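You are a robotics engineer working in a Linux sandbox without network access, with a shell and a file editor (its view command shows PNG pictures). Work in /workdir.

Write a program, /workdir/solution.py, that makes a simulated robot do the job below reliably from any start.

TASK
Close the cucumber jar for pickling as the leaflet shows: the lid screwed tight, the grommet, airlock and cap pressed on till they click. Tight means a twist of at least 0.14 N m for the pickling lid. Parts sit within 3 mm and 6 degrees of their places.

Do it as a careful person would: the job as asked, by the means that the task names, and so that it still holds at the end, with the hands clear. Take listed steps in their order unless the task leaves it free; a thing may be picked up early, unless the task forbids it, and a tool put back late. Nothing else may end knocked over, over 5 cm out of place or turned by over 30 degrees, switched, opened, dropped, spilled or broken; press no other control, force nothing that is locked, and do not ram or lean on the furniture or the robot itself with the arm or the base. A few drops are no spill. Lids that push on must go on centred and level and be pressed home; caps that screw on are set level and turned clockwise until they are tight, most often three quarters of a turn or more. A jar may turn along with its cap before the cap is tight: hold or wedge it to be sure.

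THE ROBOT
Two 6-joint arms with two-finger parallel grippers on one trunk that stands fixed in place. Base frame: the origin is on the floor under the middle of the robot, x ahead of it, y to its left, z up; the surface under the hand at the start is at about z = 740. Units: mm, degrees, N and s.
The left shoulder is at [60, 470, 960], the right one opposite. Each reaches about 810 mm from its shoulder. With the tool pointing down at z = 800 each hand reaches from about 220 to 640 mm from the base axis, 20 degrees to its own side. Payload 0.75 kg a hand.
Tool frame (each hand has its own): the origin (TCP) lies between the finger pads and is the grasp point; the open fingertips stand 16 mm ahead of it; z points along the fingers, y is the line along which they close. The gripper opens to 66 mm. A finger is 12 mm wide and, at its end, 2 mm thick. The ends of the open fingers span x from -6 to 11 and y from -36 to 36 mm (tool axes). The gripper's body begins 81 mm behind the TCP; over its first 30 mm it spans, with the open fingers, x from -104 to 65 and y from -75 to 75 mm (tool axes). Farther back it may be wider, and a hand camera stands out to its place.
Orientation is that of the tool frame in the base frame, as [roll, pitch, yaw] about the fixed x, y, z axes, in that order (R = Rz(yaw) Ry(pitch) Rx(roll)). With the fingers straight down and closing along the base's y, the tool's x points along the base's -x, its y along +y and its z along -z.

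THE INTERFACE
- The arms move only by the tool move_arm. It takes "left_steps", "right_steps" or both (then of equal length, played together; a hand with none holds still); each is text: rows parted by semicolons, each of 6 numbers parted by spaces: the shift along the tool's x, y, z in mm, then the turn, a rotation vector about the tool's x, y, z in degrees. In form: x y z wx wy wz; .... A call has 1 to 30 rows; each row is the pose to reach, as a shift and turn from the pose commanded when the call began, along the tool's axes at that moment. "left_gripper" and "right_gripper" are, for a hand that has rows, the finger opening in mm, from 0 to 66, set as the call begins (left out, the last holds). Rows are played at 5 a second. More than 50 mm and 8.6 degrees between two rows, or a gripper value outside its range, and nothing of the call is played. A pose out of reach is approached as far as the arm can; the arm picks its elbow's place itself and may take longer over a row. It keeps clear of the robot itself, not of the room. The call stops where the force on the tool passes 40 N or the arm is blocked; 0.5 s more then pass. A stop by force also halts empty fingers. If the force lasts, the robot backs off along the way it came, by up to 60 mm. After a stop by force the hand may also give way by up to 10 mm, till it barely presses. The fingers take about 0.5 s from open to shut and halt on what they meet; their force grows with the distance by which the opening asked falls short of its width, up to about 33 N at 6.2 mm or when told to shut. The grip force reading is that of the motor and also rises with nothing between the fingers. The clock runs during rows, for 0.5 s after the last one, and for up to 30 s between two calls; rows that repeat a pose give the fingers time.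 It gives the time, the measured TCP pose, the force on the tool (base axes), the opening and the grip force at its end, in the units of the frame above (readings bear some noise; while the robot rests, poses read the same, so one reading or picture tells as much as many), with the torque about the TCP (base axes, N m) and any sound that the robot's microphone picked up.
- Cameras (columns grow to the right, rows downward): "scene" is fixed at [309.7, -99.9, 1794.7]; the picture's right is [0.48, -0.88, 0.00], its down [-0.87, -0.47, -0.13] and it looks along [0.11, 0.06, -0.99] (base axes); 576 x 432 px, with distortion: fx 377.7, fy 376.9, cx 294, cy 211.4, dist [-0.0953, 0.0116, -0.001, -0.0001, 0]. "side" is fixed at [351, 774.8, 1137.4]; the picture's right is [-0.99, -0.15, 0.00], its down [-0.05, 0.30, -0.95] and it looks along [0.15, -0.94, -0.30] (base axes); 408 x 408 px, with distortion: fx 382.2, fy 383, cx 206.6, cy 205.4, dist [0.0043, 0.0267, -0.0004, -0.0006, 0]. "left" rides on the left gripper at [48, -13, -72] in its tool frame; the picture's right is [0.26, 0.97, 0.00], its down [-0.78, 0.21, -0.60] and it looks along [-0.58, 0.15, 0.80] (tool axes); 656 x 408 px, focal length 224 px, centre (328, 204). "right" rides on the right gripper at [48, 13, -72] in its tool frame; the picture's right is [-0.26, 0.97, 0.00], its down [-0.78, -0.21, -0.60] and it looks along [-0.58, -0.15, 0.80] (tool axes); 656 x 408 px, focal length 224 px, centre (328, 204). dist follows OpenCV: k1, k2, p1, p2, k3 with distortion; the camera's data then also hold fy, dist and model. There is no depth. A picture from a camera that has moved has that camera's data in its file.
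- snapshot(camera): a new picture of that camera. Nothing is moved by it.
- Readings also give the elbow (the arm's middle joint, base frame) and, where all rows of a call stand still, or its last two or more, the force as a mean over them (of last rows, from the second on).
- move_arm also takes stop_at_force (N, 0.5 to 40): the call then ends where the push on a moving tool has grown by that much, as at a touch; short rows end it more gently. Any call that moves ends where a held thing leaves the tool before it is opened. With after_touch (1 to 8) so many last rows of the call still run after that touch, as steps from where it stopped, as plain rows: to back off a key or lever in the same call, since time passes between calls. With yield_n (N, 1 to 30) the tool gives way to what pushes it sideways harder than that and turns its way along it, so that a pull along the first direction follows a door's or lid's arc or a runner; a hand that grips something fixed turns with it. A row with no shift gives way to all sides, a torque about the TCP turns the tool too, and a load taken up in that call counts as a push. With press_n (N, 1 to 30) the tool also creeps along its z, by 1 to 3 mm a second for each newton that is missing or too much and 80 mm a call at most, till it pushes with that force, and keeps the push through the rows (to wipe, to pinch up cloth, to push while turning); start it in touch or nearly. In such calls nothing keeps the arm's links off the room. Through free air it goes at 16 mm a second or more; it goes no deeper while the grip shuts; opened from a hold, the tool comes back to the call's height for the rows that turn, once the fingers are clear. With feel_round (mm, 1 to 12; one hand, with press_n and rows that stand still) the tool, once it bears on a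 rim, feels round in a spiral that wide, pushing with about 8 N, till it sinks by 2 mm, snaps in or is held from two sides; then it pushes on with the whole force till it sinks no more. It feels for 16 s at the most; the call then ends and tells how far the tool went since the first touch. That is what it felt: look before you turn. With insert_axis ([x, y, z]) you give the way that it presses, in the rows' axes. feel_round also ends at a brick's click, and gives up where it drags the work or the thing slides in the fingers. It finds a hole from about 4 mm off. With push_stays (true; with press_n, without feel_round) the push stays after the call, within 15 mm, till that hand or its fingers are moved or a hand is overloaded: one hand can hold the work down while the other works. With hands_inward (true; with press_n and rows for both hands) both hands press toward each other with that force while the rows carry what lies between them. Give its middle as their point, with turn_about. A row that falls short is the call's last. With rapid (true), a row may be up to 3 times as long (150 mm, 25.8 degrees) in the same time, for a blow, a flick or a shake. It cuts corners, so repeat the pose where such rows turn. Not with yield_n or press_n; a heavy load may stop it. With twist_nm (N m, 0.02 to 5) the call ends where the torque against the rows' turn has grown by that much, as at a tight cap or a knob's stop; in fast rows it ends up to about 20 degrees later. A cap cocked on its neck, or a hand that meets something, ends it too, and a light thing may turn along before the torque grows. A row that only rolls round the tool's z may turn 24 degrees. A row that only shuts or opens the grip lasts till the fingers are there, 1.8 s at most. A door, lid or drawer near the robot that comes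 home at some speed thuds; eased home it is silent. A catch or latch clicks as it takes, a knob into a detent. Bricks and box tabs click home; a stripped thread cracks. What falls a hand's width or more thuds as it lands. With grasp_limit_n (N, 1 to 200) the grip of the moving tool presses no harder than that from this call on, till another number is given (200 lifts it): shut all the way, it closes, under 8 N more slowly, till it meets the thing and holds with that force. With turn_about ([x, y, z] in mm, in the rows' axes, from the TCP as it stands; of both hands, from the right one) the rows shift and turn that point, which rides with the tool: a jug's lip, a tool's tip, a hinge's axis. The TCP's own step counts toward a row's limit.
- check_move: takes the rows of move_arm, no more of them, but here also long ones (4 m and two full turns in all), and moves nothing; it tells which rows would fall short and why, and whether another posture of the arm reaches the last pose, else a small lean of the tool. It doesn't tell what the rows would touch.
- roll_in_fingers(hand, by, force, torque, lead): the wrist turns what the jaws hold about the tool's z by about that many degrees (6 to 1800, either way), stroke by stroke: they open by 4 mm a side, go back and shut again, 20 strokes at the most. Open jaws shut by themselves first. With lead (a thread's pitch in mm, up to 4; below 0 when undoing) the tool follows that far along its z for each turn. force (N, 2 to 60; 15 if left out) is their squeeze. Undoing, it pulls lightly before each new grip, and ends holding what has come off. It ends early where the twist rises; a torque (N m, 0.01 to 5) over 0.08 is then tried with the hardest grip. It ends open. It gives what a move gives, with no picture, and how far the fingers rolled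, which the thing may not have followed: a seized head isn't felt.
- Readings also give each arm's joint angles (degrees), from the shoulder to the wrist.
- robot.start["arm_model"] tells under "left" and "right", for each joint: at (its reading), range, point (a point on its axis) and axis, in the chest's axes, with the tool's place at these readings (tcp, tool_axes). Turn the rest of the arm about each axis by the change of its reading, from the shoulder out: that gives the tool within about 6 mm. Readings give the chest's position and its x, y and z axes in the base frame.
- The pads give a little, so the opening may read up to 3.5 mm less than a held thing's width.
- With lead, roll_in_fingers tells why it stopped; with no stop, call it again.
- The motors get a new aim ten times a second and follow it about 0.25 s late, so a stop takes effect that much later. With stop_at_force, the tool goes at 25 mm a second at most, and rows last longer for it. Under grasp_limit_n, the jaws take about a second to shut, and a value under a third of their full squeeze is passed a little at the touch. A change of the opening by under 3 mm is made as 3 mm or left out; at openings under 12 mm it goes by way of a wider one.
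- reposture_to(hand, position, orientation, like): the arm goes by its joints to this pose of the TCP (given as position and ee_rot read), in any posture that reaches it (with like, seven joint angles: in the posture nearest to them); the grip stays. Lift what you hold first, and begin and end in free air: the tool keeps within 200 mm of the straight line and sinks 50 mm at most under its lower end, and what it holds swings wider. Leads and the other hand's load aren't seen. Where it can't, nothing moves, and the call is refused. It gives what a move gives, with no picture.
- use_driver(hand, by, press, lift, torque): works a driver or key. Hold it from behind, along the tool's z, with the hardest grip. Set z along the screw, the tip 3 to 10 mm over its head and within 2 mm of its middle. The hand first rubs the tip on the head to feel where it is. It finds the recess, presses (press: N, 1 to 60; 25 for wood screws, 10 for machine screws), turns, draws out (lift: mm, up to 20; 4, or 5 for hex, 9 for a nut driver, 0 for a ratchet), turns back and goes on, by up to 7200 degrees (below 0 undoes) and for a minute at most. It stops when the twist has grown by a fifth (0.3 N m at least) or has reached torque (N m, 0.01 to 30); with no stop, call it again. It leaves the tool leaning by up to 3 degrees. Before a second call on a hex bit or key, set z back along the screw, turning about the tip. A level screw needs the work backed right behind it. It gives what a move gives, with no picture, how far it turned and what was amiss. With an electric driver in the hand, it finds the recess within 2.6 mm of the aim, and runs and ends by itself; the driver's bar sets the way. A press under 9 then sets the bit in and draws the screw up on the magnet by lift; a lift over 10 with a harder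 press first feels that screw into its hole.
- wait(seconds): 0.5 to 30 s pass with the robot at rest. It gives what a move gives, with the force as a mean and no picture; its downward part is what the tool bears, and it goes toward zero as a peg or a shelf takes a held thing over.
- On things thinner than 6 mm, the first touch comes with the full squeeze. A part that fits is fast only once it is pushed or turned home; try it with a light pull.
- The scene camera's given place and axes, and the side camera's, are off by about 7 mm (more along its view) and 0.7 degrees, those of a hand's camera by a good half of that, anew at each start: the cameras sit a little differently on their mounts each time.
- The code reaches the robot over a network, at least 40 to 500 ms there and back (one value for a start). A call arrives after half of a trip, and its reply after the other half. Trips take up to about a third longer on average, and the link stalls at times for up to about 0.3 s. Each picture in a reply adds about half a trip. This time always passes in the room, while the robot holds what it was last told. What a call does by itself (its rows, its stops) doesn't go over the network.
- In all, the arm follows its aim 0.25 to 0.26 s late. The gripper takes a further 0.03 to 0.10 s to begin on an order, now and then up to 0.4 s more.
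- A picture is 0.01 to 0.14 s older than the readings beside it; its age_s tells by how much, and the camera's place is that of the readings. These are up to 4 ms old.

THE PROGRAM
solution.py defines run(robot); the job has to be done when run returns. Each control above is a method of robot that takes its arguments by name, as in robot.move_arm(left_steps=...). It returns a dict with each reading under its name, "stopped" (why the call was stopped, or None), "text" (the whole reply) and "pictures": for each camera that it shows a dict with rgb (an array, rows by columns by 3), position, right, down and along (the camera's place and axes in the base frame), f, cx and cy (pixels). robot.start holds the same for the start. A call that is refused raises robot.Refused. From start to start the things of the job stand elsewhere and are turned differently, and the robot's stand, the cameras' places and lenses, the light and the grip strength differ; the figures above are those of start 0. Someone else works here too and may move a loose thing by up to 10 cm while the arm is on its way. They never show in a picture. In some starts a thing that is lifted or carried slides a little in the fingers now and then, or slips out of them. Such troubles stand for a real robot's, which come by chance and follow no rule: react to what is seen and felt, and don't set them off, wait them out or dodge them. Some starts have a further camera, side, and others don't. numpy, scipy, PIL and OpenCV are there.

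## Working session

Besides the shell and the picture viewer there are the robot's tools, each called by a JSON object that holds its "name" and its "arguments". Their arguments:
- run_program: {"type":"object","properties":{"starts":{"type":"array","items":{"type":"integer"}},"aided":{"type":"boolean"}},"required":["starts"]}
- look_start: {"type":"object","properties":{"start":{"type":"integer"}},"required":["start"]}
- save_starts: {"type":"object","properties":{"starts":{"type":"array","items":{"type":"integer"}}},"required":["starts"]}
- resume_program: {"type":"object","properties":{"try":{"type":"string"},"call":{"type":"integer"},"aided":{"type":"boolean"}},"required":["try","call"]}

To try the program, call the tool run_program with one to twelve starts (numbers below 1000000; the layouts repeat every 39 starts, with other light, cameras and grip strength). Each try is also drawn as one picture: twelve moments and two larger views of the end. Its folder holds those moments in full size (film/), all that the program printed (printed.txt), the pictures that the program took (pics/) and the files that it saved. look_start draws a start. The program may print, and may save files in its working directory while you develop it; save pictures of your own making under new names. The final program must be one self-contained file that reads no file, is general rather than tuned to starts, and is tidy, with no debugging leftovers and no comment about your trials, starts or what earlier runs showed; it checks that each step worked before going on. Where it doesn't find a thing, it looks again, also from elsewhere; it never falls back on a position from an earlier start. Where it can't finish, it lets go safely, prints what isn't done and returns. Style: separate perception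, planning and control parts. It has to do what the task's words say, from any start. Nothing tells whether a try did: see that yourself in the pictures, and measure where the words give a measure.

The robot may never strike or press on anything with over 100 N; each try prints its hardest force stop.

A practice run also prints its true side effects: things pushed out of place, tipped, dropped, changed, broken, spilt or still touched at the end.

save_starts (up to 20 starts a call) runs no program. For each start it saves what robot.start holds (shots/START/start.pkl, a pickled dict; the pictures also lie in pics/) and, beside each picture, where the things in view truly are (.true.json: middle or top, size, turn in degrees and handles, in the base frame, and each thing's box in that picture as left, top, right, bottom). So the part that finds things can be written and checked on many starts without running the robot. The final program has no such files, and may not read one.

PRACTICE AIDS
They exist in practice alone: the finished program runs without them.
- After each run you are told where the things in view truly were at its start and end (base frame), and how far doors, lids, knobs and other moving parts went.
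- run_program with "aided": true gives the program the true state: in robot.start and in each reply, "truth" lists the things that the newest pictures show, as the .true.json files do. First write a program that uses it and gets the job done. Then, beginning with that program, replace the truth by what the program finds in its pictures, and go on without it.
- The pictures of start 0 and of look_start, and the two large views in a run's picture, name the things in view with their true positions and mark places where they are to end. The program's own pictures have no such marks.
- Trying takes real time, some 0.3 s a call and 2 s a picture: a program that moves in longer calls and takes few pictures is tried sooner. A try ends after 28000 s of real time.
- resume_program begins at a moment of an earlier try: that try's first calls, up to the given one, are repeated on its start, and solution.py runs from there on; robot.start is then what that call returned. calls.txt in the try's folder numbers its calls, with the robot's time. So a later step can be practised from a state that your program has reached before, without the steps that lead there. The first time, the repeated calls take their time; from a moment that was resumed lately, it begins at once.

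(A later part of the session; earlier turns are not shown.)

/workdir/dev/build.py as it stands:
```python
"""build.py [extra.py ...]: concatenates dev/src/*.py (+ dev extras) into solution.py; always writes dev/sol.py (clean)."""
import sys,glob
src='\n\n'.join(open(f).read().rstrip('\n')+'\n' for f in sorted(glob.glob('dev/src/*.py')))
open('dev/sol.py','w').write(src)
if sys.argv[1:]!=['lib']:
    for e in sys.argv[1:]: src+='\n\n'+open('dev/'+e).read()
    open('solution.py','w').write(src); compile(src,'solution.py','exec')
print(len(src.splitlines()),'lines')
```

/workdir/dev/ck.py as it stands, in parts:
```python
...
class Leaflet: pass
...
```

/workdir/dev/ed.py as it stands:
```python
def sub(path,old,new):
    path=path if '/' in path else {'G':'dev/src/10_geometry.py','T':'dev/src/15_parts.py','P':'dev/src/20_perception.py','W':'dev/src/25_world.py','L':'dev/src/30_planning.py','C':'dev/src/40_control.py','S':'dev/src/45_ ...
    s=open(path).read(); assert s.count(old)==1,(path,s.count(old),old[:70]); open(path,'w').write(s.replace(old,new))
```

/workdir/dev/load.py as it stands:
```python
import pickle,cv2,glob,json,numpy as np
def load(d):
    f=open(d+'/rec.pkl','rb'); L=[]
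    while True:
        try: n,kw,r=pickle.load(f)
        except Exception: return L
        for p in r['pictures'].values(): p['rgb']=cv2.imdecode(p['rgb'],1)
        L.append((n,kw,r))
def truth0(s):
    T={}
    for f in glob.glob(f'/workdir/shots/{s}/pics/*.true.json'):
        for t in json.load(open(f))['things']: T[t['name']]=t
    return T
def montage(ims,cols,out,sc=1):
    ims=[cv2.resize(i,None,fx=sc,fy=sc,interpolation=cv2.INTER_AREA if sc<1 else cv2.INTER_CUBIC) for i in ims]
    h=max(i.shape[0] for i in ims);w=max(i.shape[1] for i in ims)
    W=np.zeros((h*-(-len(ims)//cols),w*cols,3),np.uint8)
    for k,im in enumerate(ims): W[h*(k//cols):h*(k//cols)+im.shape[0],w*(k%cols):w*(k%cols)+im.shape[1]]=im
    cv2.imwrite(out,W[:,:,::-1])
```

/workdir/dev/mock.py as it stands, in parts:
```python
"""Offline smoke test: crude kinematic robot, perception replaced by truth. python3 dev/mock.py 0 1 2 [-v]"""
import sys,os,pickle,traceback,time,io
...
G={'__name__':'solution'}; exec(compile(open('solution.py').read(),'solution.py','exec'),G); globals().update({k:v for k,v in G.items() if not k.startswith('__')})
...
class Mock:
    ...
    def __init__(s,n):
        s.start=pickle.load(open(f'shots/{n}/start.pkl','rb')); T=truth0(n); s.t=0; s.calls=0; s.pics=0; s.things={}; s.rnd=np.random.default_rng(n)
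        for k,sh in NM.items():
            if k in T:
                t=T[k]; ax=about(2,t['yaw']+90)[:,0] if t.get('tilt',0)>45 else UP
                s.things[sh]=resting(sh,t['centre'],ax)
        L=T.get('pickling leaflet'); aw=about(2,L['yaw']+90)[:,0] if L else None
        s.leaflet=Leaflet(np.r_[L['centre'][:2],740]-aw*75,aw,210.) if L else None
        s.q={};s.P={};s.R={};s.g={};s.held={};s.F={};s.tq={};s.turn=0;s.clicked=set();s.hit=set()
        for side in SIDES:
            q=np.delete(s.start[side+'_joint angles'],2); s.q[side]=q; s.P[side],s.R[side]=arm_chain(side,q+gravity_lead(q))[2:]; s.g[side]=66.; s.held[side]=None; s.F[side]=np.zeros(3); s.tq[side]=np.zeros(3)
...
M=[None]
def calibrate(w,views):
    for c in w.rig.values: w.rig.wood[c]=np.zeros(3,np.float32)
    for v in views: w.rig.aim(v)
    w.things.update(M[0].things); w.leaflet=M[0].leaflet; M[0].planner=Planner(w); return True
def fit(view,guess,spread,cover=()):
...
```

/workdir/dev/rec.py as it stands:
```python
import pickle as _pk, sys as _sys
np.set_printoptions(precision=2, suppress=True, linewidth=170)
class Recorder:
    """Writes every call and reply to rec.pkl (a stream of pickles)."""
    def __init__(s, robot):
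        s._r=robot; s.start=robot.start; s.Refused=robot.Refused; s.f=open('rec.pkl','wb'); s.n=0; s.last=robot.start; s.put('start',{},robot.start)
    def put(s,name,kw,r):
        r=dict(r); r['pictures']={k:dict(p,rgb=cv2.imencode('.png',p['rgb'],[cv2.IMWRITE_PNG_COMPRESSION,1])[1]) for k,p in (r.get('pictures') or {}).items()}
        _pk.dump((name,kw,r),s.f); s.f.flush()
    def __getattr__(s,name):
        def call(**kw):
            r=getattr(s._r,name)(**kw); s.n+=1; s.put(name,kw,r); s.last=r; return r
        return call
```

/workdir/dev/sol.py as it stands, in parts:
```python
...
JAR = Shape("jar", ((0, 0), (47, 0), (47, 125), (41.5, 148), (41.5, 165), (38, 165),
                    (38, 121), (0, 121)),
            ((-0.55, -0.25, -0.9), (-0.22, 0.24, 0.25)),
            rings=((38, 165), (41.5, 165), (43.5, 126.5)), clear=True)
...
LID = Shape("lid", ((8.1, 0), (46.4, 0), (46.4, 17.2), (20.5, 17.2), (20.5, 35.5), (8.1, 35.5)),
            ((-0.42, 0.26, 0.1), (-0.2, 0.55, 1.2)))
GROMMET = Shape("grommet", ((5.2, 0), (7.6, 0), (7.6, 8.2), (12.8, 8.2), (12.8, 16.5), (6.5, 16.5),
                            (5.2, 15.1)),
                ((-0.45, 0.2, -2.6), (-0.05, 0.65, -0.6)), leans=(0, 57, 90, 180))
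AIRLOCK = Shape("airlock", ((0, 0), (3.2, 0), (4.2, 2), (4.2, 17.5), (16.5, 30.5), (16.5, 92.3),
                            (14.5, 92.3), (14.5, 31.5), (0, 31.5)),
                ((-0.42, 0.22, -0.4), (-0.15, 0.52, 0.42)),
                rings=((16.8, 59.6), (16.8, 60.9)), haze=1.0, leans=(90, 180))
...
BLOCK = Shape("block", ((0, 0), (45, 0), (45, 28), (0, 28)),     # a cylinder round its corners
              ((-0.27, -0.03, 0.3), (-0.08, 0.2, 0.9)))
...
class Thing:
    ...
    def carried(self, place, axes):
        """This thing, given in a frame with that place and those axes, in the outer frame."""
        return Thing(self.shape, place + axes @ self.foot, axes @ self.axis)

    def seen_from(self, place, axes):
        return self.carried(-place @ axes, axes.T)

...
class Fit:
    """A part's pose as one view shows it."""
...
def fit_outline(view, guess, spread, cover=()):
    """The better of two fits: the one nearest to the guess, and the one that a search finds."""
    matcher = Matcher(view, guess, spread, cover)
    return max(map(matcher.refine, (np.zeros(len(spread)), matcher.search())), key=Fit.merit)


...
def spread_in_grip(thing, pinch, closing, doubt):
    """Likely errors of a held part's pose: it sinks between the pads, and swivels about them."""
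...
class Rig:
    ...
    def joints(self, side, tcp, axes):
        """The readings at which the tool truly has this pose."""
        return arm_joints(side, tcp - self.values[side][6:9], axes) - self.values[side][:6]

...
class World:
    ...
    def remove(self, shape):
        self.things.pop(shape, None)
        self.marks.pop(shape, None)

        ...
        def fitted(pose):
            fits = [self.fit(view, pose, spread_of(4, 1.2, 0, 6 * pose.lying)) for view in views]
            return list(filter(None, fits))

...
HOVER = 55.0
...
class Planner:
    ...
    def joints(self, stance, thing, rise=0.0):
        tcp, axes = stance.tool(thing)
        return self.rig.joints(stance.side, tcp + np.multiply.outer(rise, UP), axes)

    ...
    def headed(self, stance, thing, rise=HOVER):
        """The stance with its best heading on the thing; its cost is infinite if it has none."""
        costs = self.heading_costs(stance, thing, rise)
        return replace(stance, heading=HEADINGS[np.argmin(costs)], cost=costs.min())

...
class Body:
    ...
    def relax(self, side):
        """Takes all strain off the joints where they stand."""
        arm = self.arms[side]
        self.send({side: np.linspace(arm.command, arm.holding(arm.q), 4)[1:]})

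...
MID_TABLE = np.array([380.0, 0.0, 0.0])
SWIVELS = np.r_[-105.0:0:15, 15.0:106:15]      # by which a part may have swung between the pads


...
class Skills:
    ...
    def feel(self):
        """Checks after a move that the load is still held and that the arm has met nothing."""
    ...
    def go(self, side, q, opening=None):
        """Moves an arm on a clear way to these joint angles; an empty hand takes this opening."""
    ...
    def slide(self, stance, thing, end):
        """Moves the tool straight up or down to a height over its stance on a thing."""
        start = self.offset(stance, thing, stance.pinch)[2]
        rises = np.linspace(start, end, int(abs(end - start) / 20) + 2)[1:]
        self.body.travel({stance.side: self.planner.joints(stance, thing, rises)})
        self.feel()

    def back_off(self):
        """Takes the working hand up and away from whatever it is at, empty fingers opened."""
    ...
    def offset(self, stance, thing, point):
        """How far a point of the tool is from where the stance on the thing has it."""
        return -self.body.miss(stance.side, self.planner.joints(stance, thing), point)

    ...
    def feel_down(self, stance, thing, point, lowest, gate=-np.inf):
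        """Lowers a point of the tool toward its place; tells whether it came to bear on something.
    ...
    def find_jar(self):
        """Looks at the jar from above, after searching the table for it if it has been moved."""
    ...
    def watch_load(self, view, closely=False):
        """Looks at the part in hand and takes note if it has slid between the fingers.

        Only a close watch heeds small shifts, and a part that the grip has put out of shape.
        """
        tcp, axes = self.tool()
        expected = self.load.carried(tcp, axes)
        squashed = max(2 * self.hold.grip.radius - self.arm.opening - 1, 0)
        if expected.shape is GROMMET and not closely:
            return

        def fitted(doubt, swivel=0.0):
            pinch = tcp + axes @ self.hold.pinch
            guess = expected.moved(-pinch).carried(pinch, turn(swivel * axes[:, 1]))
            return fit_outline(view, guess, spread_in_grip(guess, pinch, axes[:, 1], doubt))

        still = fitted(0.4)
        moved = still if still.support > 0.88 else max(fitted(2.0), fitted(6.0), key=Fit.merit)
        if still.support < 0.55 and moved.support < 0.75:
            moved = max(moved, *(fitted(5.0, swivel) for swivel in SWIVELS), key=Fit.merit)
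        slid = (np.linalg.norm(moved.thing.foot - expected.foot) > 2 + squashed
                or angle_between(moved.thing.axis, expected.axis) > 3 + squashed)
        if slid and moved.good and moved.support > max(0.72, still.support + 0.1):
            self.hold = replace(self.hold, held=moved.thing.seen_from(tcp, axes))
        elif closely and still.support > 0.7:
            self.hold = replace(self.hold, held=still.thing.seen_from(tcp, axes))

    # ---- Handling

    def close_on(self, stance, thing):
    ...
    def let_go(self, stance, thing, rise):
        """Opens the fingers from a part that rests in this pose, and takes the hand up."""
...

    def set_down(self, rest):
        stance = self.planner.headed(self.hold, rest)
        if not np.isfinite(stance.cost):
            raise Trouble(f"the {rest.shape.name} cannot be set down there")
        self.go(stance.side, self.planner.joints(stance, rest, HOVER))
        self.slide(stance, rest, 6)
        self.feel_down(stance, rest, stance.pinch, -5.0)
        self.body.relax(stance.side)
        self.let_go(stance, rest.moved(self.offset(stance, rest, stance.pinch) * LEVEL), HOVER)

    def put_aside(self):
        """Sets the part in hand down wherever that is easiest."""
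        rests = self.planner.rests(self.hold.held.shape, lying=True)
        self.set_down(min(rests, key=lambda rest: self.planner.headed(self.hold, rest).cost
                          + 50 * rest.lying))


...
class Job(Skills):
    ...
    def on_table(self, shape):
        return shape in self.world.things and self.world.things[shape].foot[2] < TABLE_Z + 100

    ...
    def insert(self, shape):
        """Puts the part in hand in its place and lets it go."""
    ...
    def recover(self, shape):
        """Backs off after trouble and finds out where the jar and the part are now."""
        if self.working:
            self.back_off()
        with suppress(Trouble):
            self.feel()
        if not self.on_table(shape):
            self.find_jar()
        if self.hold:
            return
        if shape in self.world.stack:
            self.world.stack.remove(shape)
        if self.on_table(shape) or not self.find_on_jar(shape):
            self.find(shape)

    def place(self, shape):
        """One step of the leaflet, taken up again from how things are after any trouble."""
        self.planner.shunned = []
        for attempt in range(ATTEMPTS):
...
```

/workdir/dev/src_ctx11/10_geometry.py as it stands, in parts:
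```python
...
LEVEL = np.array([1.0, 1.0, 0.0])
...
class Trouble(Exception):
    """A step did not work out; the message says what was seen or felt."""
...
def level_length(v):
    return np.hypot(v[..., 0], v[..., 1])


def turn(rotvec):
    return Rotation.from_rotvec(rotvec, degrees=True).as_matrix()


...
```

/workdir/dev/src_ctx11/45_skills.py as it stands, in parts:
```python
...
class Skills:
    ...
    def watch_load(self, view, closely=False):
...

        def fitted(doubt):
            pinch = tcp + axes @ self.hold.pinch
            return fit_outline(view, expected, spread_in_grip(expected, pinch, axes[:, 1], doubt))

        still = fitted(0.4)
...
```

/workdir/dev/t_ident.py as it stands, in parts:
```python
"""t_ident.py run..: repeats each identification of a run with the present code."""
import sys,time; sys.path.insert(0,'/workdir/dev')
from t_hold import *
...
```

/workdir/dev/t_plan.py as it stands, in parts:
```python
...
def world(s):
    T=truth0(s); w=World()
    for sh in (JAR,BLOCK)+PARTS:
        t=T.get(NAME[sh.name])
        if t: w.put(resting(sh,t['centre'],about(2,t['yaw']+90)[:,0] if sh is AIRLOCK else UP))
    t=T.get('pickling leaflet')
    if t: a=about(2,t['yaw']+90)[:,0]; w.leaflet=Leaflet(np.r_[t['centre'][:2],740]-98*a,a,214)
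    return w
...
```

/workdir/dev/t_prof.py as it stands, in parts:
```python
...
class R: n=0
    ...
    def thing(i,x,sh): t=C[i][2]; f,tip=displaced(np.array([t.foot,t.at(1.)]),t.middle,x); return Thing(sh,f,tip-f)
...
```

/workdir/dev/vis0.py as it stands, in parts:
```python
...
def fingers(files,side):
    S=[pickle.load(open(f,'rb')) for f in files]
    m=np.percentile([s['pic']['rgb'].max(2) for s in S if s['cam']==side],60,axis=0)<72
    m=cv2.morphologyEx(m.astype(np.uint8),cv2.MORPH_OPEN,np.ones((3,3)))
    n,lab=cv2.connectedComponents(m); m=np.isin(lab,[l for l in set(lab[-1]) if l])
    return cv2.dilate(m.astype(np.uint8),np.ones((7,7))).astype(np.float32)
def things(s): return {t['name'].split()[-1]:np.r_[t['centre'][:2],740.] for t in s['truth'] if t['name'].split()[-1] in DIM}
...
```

View /tmp/m.png

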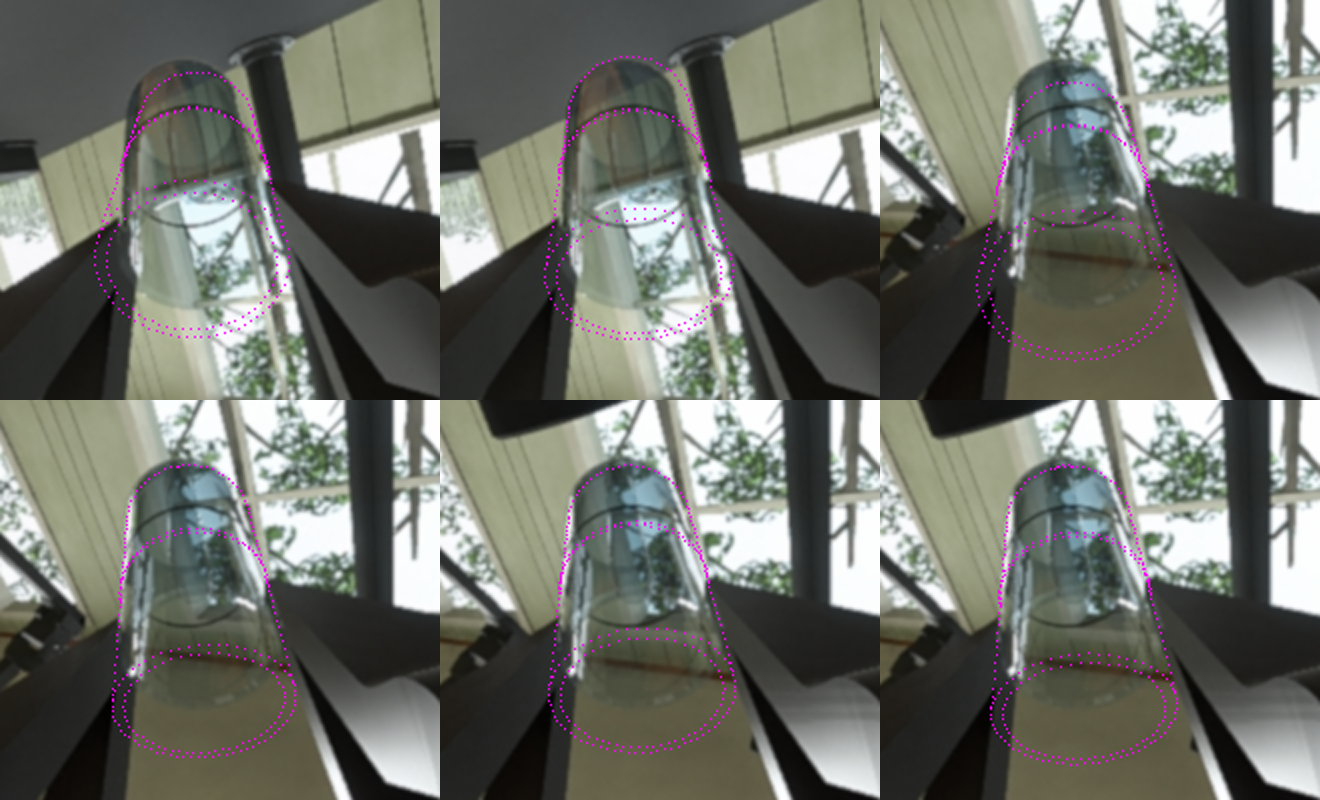

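```bash
cd /workdir && cat > /tmp/e4.py <<'E'
import sys; sys.path.insert(0,'/workdir/dev')
from ed import sub
sub('S','''        def fitted(doubt, swivel=0.0):
            pinch = tcp + axes @ self.hold.pinch
            guess = expected.moved(-pinch).carried(pinch, turn(swivel * axes[:, 1]))
            return fit_outline(view, guess, spread_in_grip(guess, pinch, axes[:, 1], doubt))
''','''        def fitted(doubt):
            pinch = tcp + axes @ self.hold.pinch
            return fit_outline(view, expected, spread_in_grip(expected, pinch, axes[:, 1], doubt))
''')
sub('S','''        if still.support < 0.55 and moved.support < 0.75:
            moved = max(moved, *(fitted(5.0, swivel) for swivel in SWIVELS), key=Fit.merit)
''','')
sub('S','''SWIVELS = np.r_[-105.0:0:15, 15.0:106:15]      # by which a part may have swung between the pads
''','')
sub('S','''            self.hold = replace(self.hold, held=still.thing.seen_from(tcp, axes))
''','''            self.hold = replace(self.hold, held=still.thing.seen_from(tcp, axes))
        elif still.support < 0.45 and still.visible > 0.3 and expected.shape is not GROMMET:
            raise Trouble(f"the {expected.shape.name} is no longer in the fingers as it was taken")
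''')
sub('S','''    def set_down(self, rest):
        stance = self.planner.headed(self.hold, rest)
        if not np.isfinite(stance.cost):
            raise Trouble(f"the {rest.shape.name} cannot be set down there")
        self.go(stance.side, self.planner.joints(stance, rest, HOVER))
        self.slide(stance, rest, 6)
        self.feel_down(stance, rest, stance.pinch, -5.0)
        self.body.relax(stance.side)
        self.let_go(stance, rest.moved(self.offset(stance, rest, stance.pinch) * LEVEL), HOVER)

    def put_aside(self):
        """Sets the part in hand down wherever that is easiest."""
        rests = self.planner.rests(self.hold.held.shape, lying=True)
        self.set_down(min(rests, key=lambda rest: self.planner.headed(self.hold, rest).cost
                          + 50 * rest.lying))
''','''    def set_down(self, rest, doubt=0.0):
        """Leaves the part in hand on the table; doubt is how much lower it may hang than known."""
        rise = max(HOVER, doubt + 25)
        stance = self.planner.headed(self.hold, rest, rise)
        if not np.isfinite(stance.cost):
            raise Trouble(f"the {rest.shape.name} cannot be set down there")
        self.go(stance.side, self.planner.joints(stance, rest, rise))
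        self.slide(stance, rest, doubt + 6)
        self.feel_down(stance, rest, stance.pinch, -5.0)
        self.body.relax(stance.side)
        self.let_go(stance, rest.moved(self.offset(stance, rest, stance.pinch) * LEVEL), rise)

    def put_aside(self):
        """Sets the part in hand down wherever that is easiest, however it hangs in the fingers."""
        shape = self.hold.held.shape
        doubt = 0.8 * shape.height
        rests = self.planner.rests(shape, lying=True)
        if not rests:
            raise Trouble(f"there is no room to set the {shape.name} down")
        costs = [self.planner.headed(self.hold, rest, doubt + 25).cost
                 + 50 * (rest.lying and shape is not AIRLOCK) for rest in rests]
        self.set_down(rests[np.argmin(costs)], doubt)
''')
sub('J','''        """Backs off after trouble and finds out where the jar and the part are now."""
        if self.working:
            self.back_off()
        with suppress(Trouble):
            self.feel()
        if not self.on_table(shape):
            self.find_jar()
        if self.hold:
            return
''','''        """Backs off after trouble and finds out where the jar and the part are now.

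        A part in hand is set down to be taken anew, unless a moved jar accounts for the trouble.
        """
        if self.working:
            self.back_off()
        with suppress(Trouble):
            self.feel()
        stood = self.world.things[JAR].foot
        if not self.on_table(shape):
            self.find_jar()
        if self.hold and level_length(self.world.things[JAR].foot - stood) < 5:
            with suppress(Trouble):
                self.put_aside()
        if self.hold:
            return
''')
E
python3 /tmp/e4.py; grep -n "def hand_axes" -A12 dev/src/10_geometry.py; grep -n "def frame_along" -A10 dev/src/10_geometry.py
```

```text
79:def hand_axes(heading, tilt):
80-    """Tool axes with a level closing line, the fingers leaning by tilt toward the heading."""
81-    return about(2, heading) @ about(1, 180.0 - np.asarray(tilt, float))
82-
83-
84-def shoulder(side):
85-    return np.array([60.0, -470.0 * SIDES[side], 960.0])
86-
87-
88-def arm_chain(side, q):
89-    """Elbow, wrist, TCP and tool axes at the joint angles q (one set or many)."""
90-    s = SIDES[side]
91-    axes = about(2, s * q[..., 0]) @ about(1, q[..., 1])
64:def frame_along(axis):
65-    """A rotation whose z is the given axis."""
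66-    z = unit(np.asarray(axis, float))
67-    x = unit(np.cross([0.0, 1.0, 0.0] if abs(z[1]) < 0.9 else [1.0, 0.0, 0.0], z))
68-    return np.column_stack([x, np.cross(z, x), z])
69-
70-
71-def angle_between(a, b):
72-    return np.degrees(np.arccos(np.clip(np.sum(unit(a) * unit(b), axis=-1), -1, 1)))
73-
74-
```

```bash
cd /workdir && cat > /tmp/e5.py <<'E'
import sys; sys.path.insert(0,'/workdir/dev')
from ed import sub
sub('S','''        costs = [self.planner.headed(self.hold, rest, doubt + 25).cost
                 + 50 * (rest.lying and shape is not AIRLOCK) for rest in rests]
''','''        costs = [self.planner.headed(self.hold, rest, doubt + 25).cost + 50 * rest.lying
                 for rest in rests]
''')
sub('T','''            ((-0.42, 0.26, 0.1), (-0.2, 0.55, 1.2)))
GROMMET''','''            ((-0.42, 0.26, 0.1), (-0.2, 0.55, 1.2)), leans=(0, 180))
GROMMET''')
sub('dev/mock.py',"s.leaflet=Leaflet(np.r_[L['centre'][:2],740]-aw*75,aw,210.) if L else None","s.obst=obstacles(T,G); s.things.pop(BLOCK,0)")
sub('dev/mock.py',"w.leaflet=M[0].leaflet;","w.obstacles=M[0].obst; G['find_leaflet']=lambda *a:(M[0].obst+[None]*2)[0]; G['find_block']=lambda *a:(M[0].obst+[None]*2)[1];")
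sub('dev/t_plan.py',"""    if t: a=about(2,t['yaw']+90)[:,0]; w.leaflet=Leaflet(np.r_[t['centre'][:2],740]-98*a,a,214)""","""    w.obstacles=obstacles(T,globals()); w.remove(BLOCK)""")
open('dev/load.py','a').write('''def obstacles(T,G):
    about,UP,O=G['about'],G['UP'],G['Obstacle']; out=[]; t=T.get('pickling leaflet')
    if t: a=about(2,t['yaw']+90)[:,0]; c=np.cross(UP,a); out.append(O(np.r_[t['centre'][:2],740]-98*a,(UP*.47-a*.883,a,c,-c,UP),(0,200,214,214,268)))
    t=T.get('airlock block')
    if t: x,y,_=about(2,t['yaw']).T; out.append(O(np.r_[t['centre'][:2],740],(x,-x,y,-y,UP),(36,36,31,31,28)))
    return out
''')
E
python3 /tmp/e5.py; sed -n 88,110p dev/mock.py | cut -c1-260; python3 dev/build.py rec.py dbg.py drop.py && timeout 550 python3 dev/mock.py 29 30 2>&1 | tail -40 | cut -c1-200
```

```text
    if vis<.4 and view.camera in SIDES: M[0].hit.add((M[0].calls,guess.shape.name,round(vis,2)))
    return Fit(t,.9*(np.linalg.norm(t.middle-guess.middle)<15),.9,100,.9,0.,np.eye(3))
def search(w,poses,views): return M[0].things.get(poses[0].shape)
G["stem_contrast"]=lambda *a:0; World.calibrate=calibrate; World.sight=lambda *a,**k:None; World.adjust=lambda *a,**k:None; World.search=search; G['fit_outline']=fit; G['find_leaflet']=lambda *a:M[0].leaflet
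if '_fit' in G: G['checkpoint']=lambda *a:None
cv2.imwrite=lambda *a:None; time.sleep=lambda t:None
if __name__=='__main__':
  a=[x for x in sys.argv[1:] if x!='-v']
  for n in (range(39) if a==['all'] else map(int,a)):
    os.chdir('/workdir'); m=M[0]=Mock(n); m.planner=Planner(World()); os.makedirs('/tmp/mock/%d'%n,exist_ok=True); os.chdir('/tmp/mock/%d'%n); t0=time.time(); msg='ok'
    try: G['run'](m)
    except Exception as e: msg=repr(e)+' '+' < '.join('%s:%d'%(f.name,f.lineno) for f in traceback.extract_tb(e.__traceback__)[::-1][:7] if f.name!='g')
    print(n,msg,'sim %.0f calls %d pics %d cpu %.0f'%(m.t,m.calls,m.pics,time.time()-t0),'on',sum(m.on(t) for t in m.things.values()),'clicks',len(m.clicked),'turn %.0f'%m.turn,sorted(m.hit,key=lambda h:h[0])[:8],flush=True)
2444 lines
press: the arm did not get there: the held thing left the tool (practice)
press: in place
weight: the arm did not get there: the held thing left the tool (practice)
weight: in place
lid: the arm did not get there: the held thing left the tool (practice)
lid: tight, with a twist of 0.32 N m read at the wrist
lid: in place
grommet: the arm did not get there: the held thing left the tool (practice)
grommet: in place
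airlock: the arm did not get there: the held thing left the tool (practice)
airlock: in place
float: the arm did not get there: the held thing left the tool (practice)
float: in place
cap: the arm did not get there: the held thing left the tool (practice)
cap: in place
29 ok sim 626 calls 334 pics 110 cpu 162 on 7 clicks 3 turn 440 [(231, 'lid', np.float32(0.2)), (285, 'lid', np.float32(0.36)), (331, 'lid', np.float32(0.39))]
press: in place
weight: in place
lid: tight, with a twist of 0.32 N m read at the wrist
lid: in place
grommet: in place
airlock: in place
float: in place
cap: in place
30 ok sim 459 calls 244 pics 70 cpu 40 on 7 clicks 3 turn 440 [(209, 'lid', np.float32(0.39)), (217, 'airlock', np.float32(0.22))]
```

```bash
cd /workdir; python3 dev/build.py rec.py dbg.py; cp dev/sol.py dev/sol_029.py
```

```text
2423 lines
```

{"name": "run_program", "arguments": {"starts": [29,32,33,34,35,36,37,38], "aided": true}}

```text
start 29: the program ran to its end; ended at 668 s after 425 calls; force stops 0; side effects: none; picture: runs/029_start29/film.png
truly, at the start (base frame, mm): cucumber jar middle [459.0, -72.0, 822.0], turned -9.0 degrees; pickle press middle [481.0, 51.0, 759.0], turned -52.0 degrees; pickling weight middle [585.0, -101.0, 757.0], turned -8.0 degrees; airlock float middle [437.0, -171.0, 761.0], turned -31.0 degrees; pickling lid middle [574.0, 270.0, 758.0], turned 168.0 degrees; grommet middle [579.0, -326.0, 748.0], turned -168.0 degrees; airlock middle [567.0, -185.0, 757.0], turned -105.0 degrees; airlock cap middle [416.0, -251.0, 746.0], turned -142.0 degrees; airlock block middle [550.0, -250.0, 754.0], turned -90.0 degrees
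truly, at the end (base frame, mm): cucumber jar middle [459.0, -73.0, 822.0], turned -10.0 degrees; pickle press middle [458.0, -72.0, 881.0], turned -87.0 degrees; pickling weight middle [459.0, -72.0, 883.0], turned -37.0 degrees; airlock float middle [459.0, -75.0, 971.0], turned 21.0 degrees; pickling lid middle [459.0, -73.0, 909.0], turned 61.0 degrees; grommet middle [459.0, -73.0, 928.0], turned -168.0 degrees; airlock middle [459.0, -73.0, 962.0], turned 133.0 degrees; airlock cap middle [459.0, -73.0, 1007.0], turned -157.0 degrees
press: in place
weight: in place
lid: tight, with a twist of 0.48 N m read at the wrist
lid: in place
grommet: in place
airlock: in place
float: nothing bears the float where the jar was
float: in place
cap: in place

start 32: the program ran to its end; ended at 531 s after 355 calls; force stops 0; side effects: none; picture: runs/029_start32/film.png
truly, at the start (base frame, mm): cucumber jar middle [471.0, -49.0, 822.0], turned -58.0 degrees; pickle press middle [331.0, 69.0, 759.0], turned 170.0 degrees; pickling weight middle [344.0, -60.0, 757.0], turned -52.0 degrees; airlock float middle [304.0, -386.0, 761.0], turned -5.0 degrees; pickling lid middle [315.0, 357.0, 758.0], turned 41.0 degrees; grommet middle [456.0, -361.0, 748.0], turned -47.0 degrees; airlock middle [482.0, -453.0, 757.0], turned -40.0 degrees; airlock cap middle [336.0, -257.0, 746.0], turned 131.0 degrees; airlock block middle [450.0, -200.0, 754.0], turned -90.0 degrees; pickling leaflet middle [704.0, -119.0, 873.0], turned -104.0 degrees
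truly, at the end (base frame, mm): cucumber jar middle [472.0, -49.0, 822.0], turned -57.0 degrees; pickle press middle [471.0, -49.0, 881.0], turned 158.0 degrees; pickling weight middle [470.0, -49.0, 883.0], turned -60.0 degrees; airlock float middle [471.0, -50.0, 971.0], turned -61.0 degrees; pickling lid middle [472.0, -49.0, 909.0], turned 111.0 degrees; grommet middle [472.0, -49.0, 928.0], turned -46.0 degrees; airlock middle [472.0, -49.0, 962.0], turned -68.0 degrees; airlock cap middle [472.0, -49.0, 1007.0], turned 70.0 degrees
press: in place
weight: in place
lid: tight, with a twist of 0.35 N m read at the wrist
lid: in place
grommet: the grommet is not between the fingers
grommet: in place
airlock: in place
float: in place
cap: in place

start 33: the program ran to its end; ended at 450 s after 306 calls; force stops 0; side effects: none; picture: runs/029_start33/film.png
truly, at the start (base frame, mm): cucumber jar middle [369.0, -119.0, 822.0], turned 153.0 degrees; pickle press middle [240.0, -35.0, 759.0], turned -57.0 degrees; pickling weight middle [298.0, 236.0, 757.0], turned 21.0 degrees; airlock float middle [497.0, -157.0, 761.0], turned 41.0 degrees; pickling lid middle [421.0, 130.0, 758.0], turned -150.0 degrees; grommet middle [508.0, -105.0, 748.0], turned -56.0 degrees; airlock middle [295.0, -418.0, 757.0], turned 94.0 degrees; airlock cap middle [400.0, -252.0, 746.0], turned -39.0 degrees; airlock block middle [400.0, -350.0, 754.0], turned -90.0 degrees
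truly, at the end (base frame, mm): cucumber jar middle [368.0, -120.0, 822.0], turned 154.0 degrees; pickle press middle [369.0, -119.0, 881.0], turned -67.0 degrees; pickling weight middle [369.0, -120.0, 883.0], turned -94.0 degrees; airlock float middle [369.0, -119.0, 971.0], turned 55.0 degrees; pickling lid middle [368.0, -120.0, 909.0], turned 66.0 degrees; grommet middle [368.0, -120.0, 928.0], turned -50.0 degrees; airlock middle [368.0, -120.0, 962.0], turned 140.0 degrees; airlock cap middle [368.0, -120.0, 1007.0], turned -27.0 degrees; pinwheel middle [330.0, 706.0, 755.0], turned -100.0 degrees; pinwheel middle [250.0, 706.0, 755.0], turned 11.0 degrees; pinwheel middle [410.0, 706.0, 755.0], turned 8.0 degrees; airlock block middle [400.0, -350.0, 754.0], turned -90.0 degrees; baking sheet middle [330.0, 745.0, 744.0], turned -90.0 degrees
press: in place
weight: in place
lid: tight, with a twist of 0.47 N m read at the wrist
lid: in place
grommet: in place
airlock: in place
float: in place
cap: in place

start 34: the program ran to its end; ended at 489 s after 322 calls; force stops 0; side effects: none; picture: runs/029_start34/film.png
truly, at the start (base frame, mm): cucumber jar middle [402.0, -154.0, 822.0], turned -106.0 degrees; pickle press middle [550.0, -86.0, 759.0], turned 69.0 degrees; pickling weight middle [533.0, 149.0, 757.0], turned 4.0 degrees; airlock float middle [270.0, -314.0, 761.0], turned 143.0 degrees; pickling lid middle [398.0, 68.0, 758.0], turned 99.0 degrees; grommet middle [273.0, -186.0, 748.0], turned -134.0 degrees; airlock middle [266.0, -421.0, 757.0], turned -50.0 degrees; airlock cap middle [405.0, -445.0, 746.0], turned -46.0 degrees; airlock block middle [450.0, -300.0, 754.0], turned -90.0 degrees
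truly, at the end (base frame, mm): cucumber jar middle [402.0, -154.0, 822.0], turned -106.0 degrees; pickle press middle [402.0, -154.0, 881.0], turned 74.0 degrees; pickling weight middle [402.0, -154.0, 883.0], turned -71.0 degrees; airlock float middle [403.0, -154.0, 971.0], turned 149.0 degrees; pickling lid middle [402.0, -154.0, 909.0], turned -21.0 degrees; grommet middle [402.0, -154.0, 928.0], turned -151.0 degrees; airlock middle [402.0, -154.0, 962.0], turned -36.0 degrees; airlock cap middle [402.0, -154.0, 1006.0], turned -6.0 degrees; pinwheel middle [300.0, 756.0, 755.0], turned 11.0 degrees; pinwheel middle [380.0, 756.0, 755.0], turned -100.0 degrees; pinwheel middle [460.0, 756.0, 755.0], turned 8.0 degrees
press: in place
weight: in place
lid: tight, with a twist of 0.29 N m read at the wrist
lid: in place
grommet: in place
airlock: in place
float: in place
cap: in place

start 35: the program ran to its end; ended at 584 s after 400 calls; force stops 0; side effects: none; picture: runs/029_start35/film.png
truly, at the start (base frame, mm): cucumber jar middle [471.0, -116.0, 822.0], turned -78.0 degrees; pickle press middle [422.0, 215.0, 759.0], turned 91.0 degrees; pickling weight middle [296.0, 240.0, 757.0], turned -95.0 degrees; airlock float middle [374.0, -354.0, 761.0], turned -138.0 degrees; pickling lid middle [506.0, 42.0, 758.0], turned 22.0 degrees; grommet middle [323.0, -89.0, 748.0], turned -22.0 degrees; airlock middle [386.0, -267.0, 757.0], turned 144.0 degrees; airlock cap middle [614.0, -39.0, 746.0], turned 163.0 degrees; airlock block middle [500.0, -250.0, 754.0], turned -90.0 degrees
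truly, at the end (base frame, mm): cucumber jar middle [471.0, -117.0, 822.0], turned -79.0 degrees; pickle press middle [470.0, -116.0, 881.0], turned 49.0 degrees; pickling weight middle [471.0, -116.0, 883.0], turned -127.0 degrees; airlock float middle [471.0, -117.0, 971.0], turned -173.0 degrees; pickling lid middle [471.0, -117.0, 909.0], turned -75.0 degrees; grommet middle [471.0, -117.0, 928.0], turned -36.0 degrees; airlock middle [471.0, -117.0, 962.0], turned -43.0 degrees; airlock cap middle [471.0, -117.0, 1007.0], turned -180.0 degrees
press: in place
weight: the weight does not show in the jar
weight: in place
lid: tight, with a twist of 0.35 N m read at the wrist
lid: in place
grommet: in place
airlock: in place
float: in place
cap: there is no clear way for the arm
cap: in place

start 36: the program ran to its end; ended at 434 s after 303 calls; force stops 0; side effects: none; picture: runs/029_start36/film.png
truly, at the start (base frame, mm): cucumber jar middle [390.0, -86.0, 822.0], turned -66.0 degrees; pickle press middle [514.0, -165.0, 759.0], turned 11.0 degrees; pickling weight middle [381.0, 227.0, 757.0], turned 63.0 degrees; airlock float middle [686.0, -261.0, 761.0], turned -82.0 degrees; pickling lid middle [474.0, 65.0, 758.0], turned -152.0 degrees; grommet middle [601.0, -507.0, 748.0], turned 99.0 degrees; airlock middle [376.0, -430.0, 757.0], turned -106.0 degrees; airlock cap middle [456.0, -355.0, 746.0], turned 83.0 degrees; airlock block middle [550.0, -300.0, 754.0], turned -90.0 degrees
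truly, at the end (base frame, mm): cucumber jar middle [390.0, -86.0, 823.0], turned -69.0 degrees; pickle press middle [390.0, -85.0, 881.0], turned 23.0 degrees; pickling weight middle [391.0, -86.0, 883.0], turned 83.0 degrees; airlock float middle [390.0, -86.0, 971.0], turned -51.0 degrees; pickling lid middle [390.0, -86.0, 909.0], turned 120.0 degrees; grommet middle [390.0, -86.0, 928.0], turned 156.0 degrees; airlock middle [390.0, -86.0, 962.0], turned -118.0 degrees; airlock cap middle [390.0, -86.0, 1007.0], turned 117.0 degrees; pinwheel middle [400.0, 756.0, 755.0], turned 11.0 degrees
press: in place
weight: in place
lid: tight, with a twist of 0.59 N m read at the wrist
lid: in place
grommet: in place
airlock: in place
float: in place
cap: in place

start 37: the program ran to its end; ended at 793 s after 433 calls; force stops 0; side effects: none; picture: runs/029_start37/film.png
truly, at the start (base frame, mm): cucumber jar middle [501.0, -141.0, 822.0], turned -97.0 degrees; pickle press middle [414.0, -21.0, 759.0], turned -178.0 degrees; pickling weight middle [416.0, 104.0, 757.0], turned -156.0 degrees; airlock float middle [394.0, -175.0, 761.0], turned 149.0 degrees; pickling lid middle [590.0, 125.0, 758.0], turned -84.0 degrees; grommet middle [360.0, -359.0, 748.0], turned -12.0 degrees; airlock middle [379.0, -117.0, 757.0], turned -84.0 degrees; airlock cap middle [611.0, -5.0, 746.0], turned 82.0 degrees; airlock block middle [550.0, -250.0, 754.0], turned -90.0 degrees
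truly, at the end (base frame, mm): cucumber jar middle [500.0, -143.0, 822.0], turned -100.0 degrees; pickle press middle [500.0, -142.0, 881.0], turned 163.0 degrees; pickling weight middle [500.0, -143.0, 883.0], turned 114.0 degrees; airlock float middle [499.0, -144.0, 971.0], turned 116.0 degrees; pickling lid middle [500.0, -143.0, 909.0], turned 120.0 degrees; grommet middle [500.0, -143.0, 928.0], turned 6.0 degrees; airlock middle [500.0, -143.0, 962.0], turned -90.0 degrees; airlock cap middle [500.0, -143.0, 1007.0], turned -62.0 degrees
press: in place
weight: the weight is not between the fingers
weight: in place
lid: tight, with a twist of 0.48 N m read at the wrist
lid: in place
grommet: in place
airlock: in place
float: in place
cap: the cap is not between the fingers
cap: in place

start 38: the program ran to its end; ended at 574 s after 342 calls; force stops 0; side effects: none; picture: runs/029_start38/film.png
truly, at the start (base frame, mm): cucumber jar middle [418.0, -185.0, 822.0], turned -80.0 degrees; pickle press middle [247.0, 5.0, 759.0], turned 61.0 degrees; pickling weight middle [251.0, 226.0, 757.0], turned -143.0 degrees; airlock float middle [263.0, -489.0, 761.0], turned -58.0 degrees; pickling lid middle [375.0, 61.0, 758.0], turned -77.0 degrees; grommet middle [382.0, -408.0, 748.0], turned 24.0 degrees; airlock middle [279.0, -123.0, 757.0], turned -160.0 degrees; airlock cap middle [371.0, -536.0, 746.0], turned 20.0 degrees; airlock block middle [400.0, -300.0, 754.0], turned -90.0 degrees; pickling leaflet middle [602.0, -60.0, 873.0], turned -94.0 degrees
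truly, at the end (base frame, mm): cucumber jar middle [417.0, -186.0, 822.0], turned -82.0 degrees; pickle press middle [418.0, -185.0, 881.0], turned 28.0 degrees; pickling weight middle [418.0, -185.0, 883.0], turned -93.0 degrees; airlock float middle [417.0, -185.0, 971.0], turned -18.0 degrees; pickling lid middle [417.0, -186.0, 909.0], turned 157.0 degrees; grommet middle [417.0, -186.0, 928.0], turned 61.0 degrees; airlock middle [417.0, -186.0, 962.0], turned -39.0 degrees; airlock cap middle [417.0, -186.0, 1007.0], turned 71.0 degrees; pinwheel middle [330.0, 756.0, 755.0], turned -100.0 degrees; pinwheel middle [250.0, 756.0, 755.0], turned 11.0 degrees; airlock block middle [400.0, -300.0, 754.0], turned -90.0 degrees
press: in place
weight: in place
lid: tight, with a twist of 0.71 N m read at the wrist
lid: in place
grommet: in place
airlock: in place
float: in place
cap: in place
```

```bash
cd /workdir && ls && ls runs | tail -30 && wc -l dev/src/*.py
```

```text
dev
fits
pics
runs
shots
solution.py
start0
v
026_start21
026_start22
026_start23
026_start24
026_start25
026_start26
027_start15
027_start16
027_start17
027_start19
027_start20
027_start21
027_start22
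027_start25
028_start23
028_start24
028_start26
028_start27
028_start28
028_start29
028_start30
028_start31
029_start29
029_start32
029_start33
029_start34
029_start35
029_start36
029_start37
029_start38
   122 dev/src/10_geometry.py
   113 dev/src/15_parts.py
   551 dev/src/20_perception.py
   222 dev/src/25_world.py
   370 dev/src/30_planning.py
   199 dev/src/40_control.py
   354 dev/src/45_skills.py
   382 dev/src/50_job.py
  2313 total
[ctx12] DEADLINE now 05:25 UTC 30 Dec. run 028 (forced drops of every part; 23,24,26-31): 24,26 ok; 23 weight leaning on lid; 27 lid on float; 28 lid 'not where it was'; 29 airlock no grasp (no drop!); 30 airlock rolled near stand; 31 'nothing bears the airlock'
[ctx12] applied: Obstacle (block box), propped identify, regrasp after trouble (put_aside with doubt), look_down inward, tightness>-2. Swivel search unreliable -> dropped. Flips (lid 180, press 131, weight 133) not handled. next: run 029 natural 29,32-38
```

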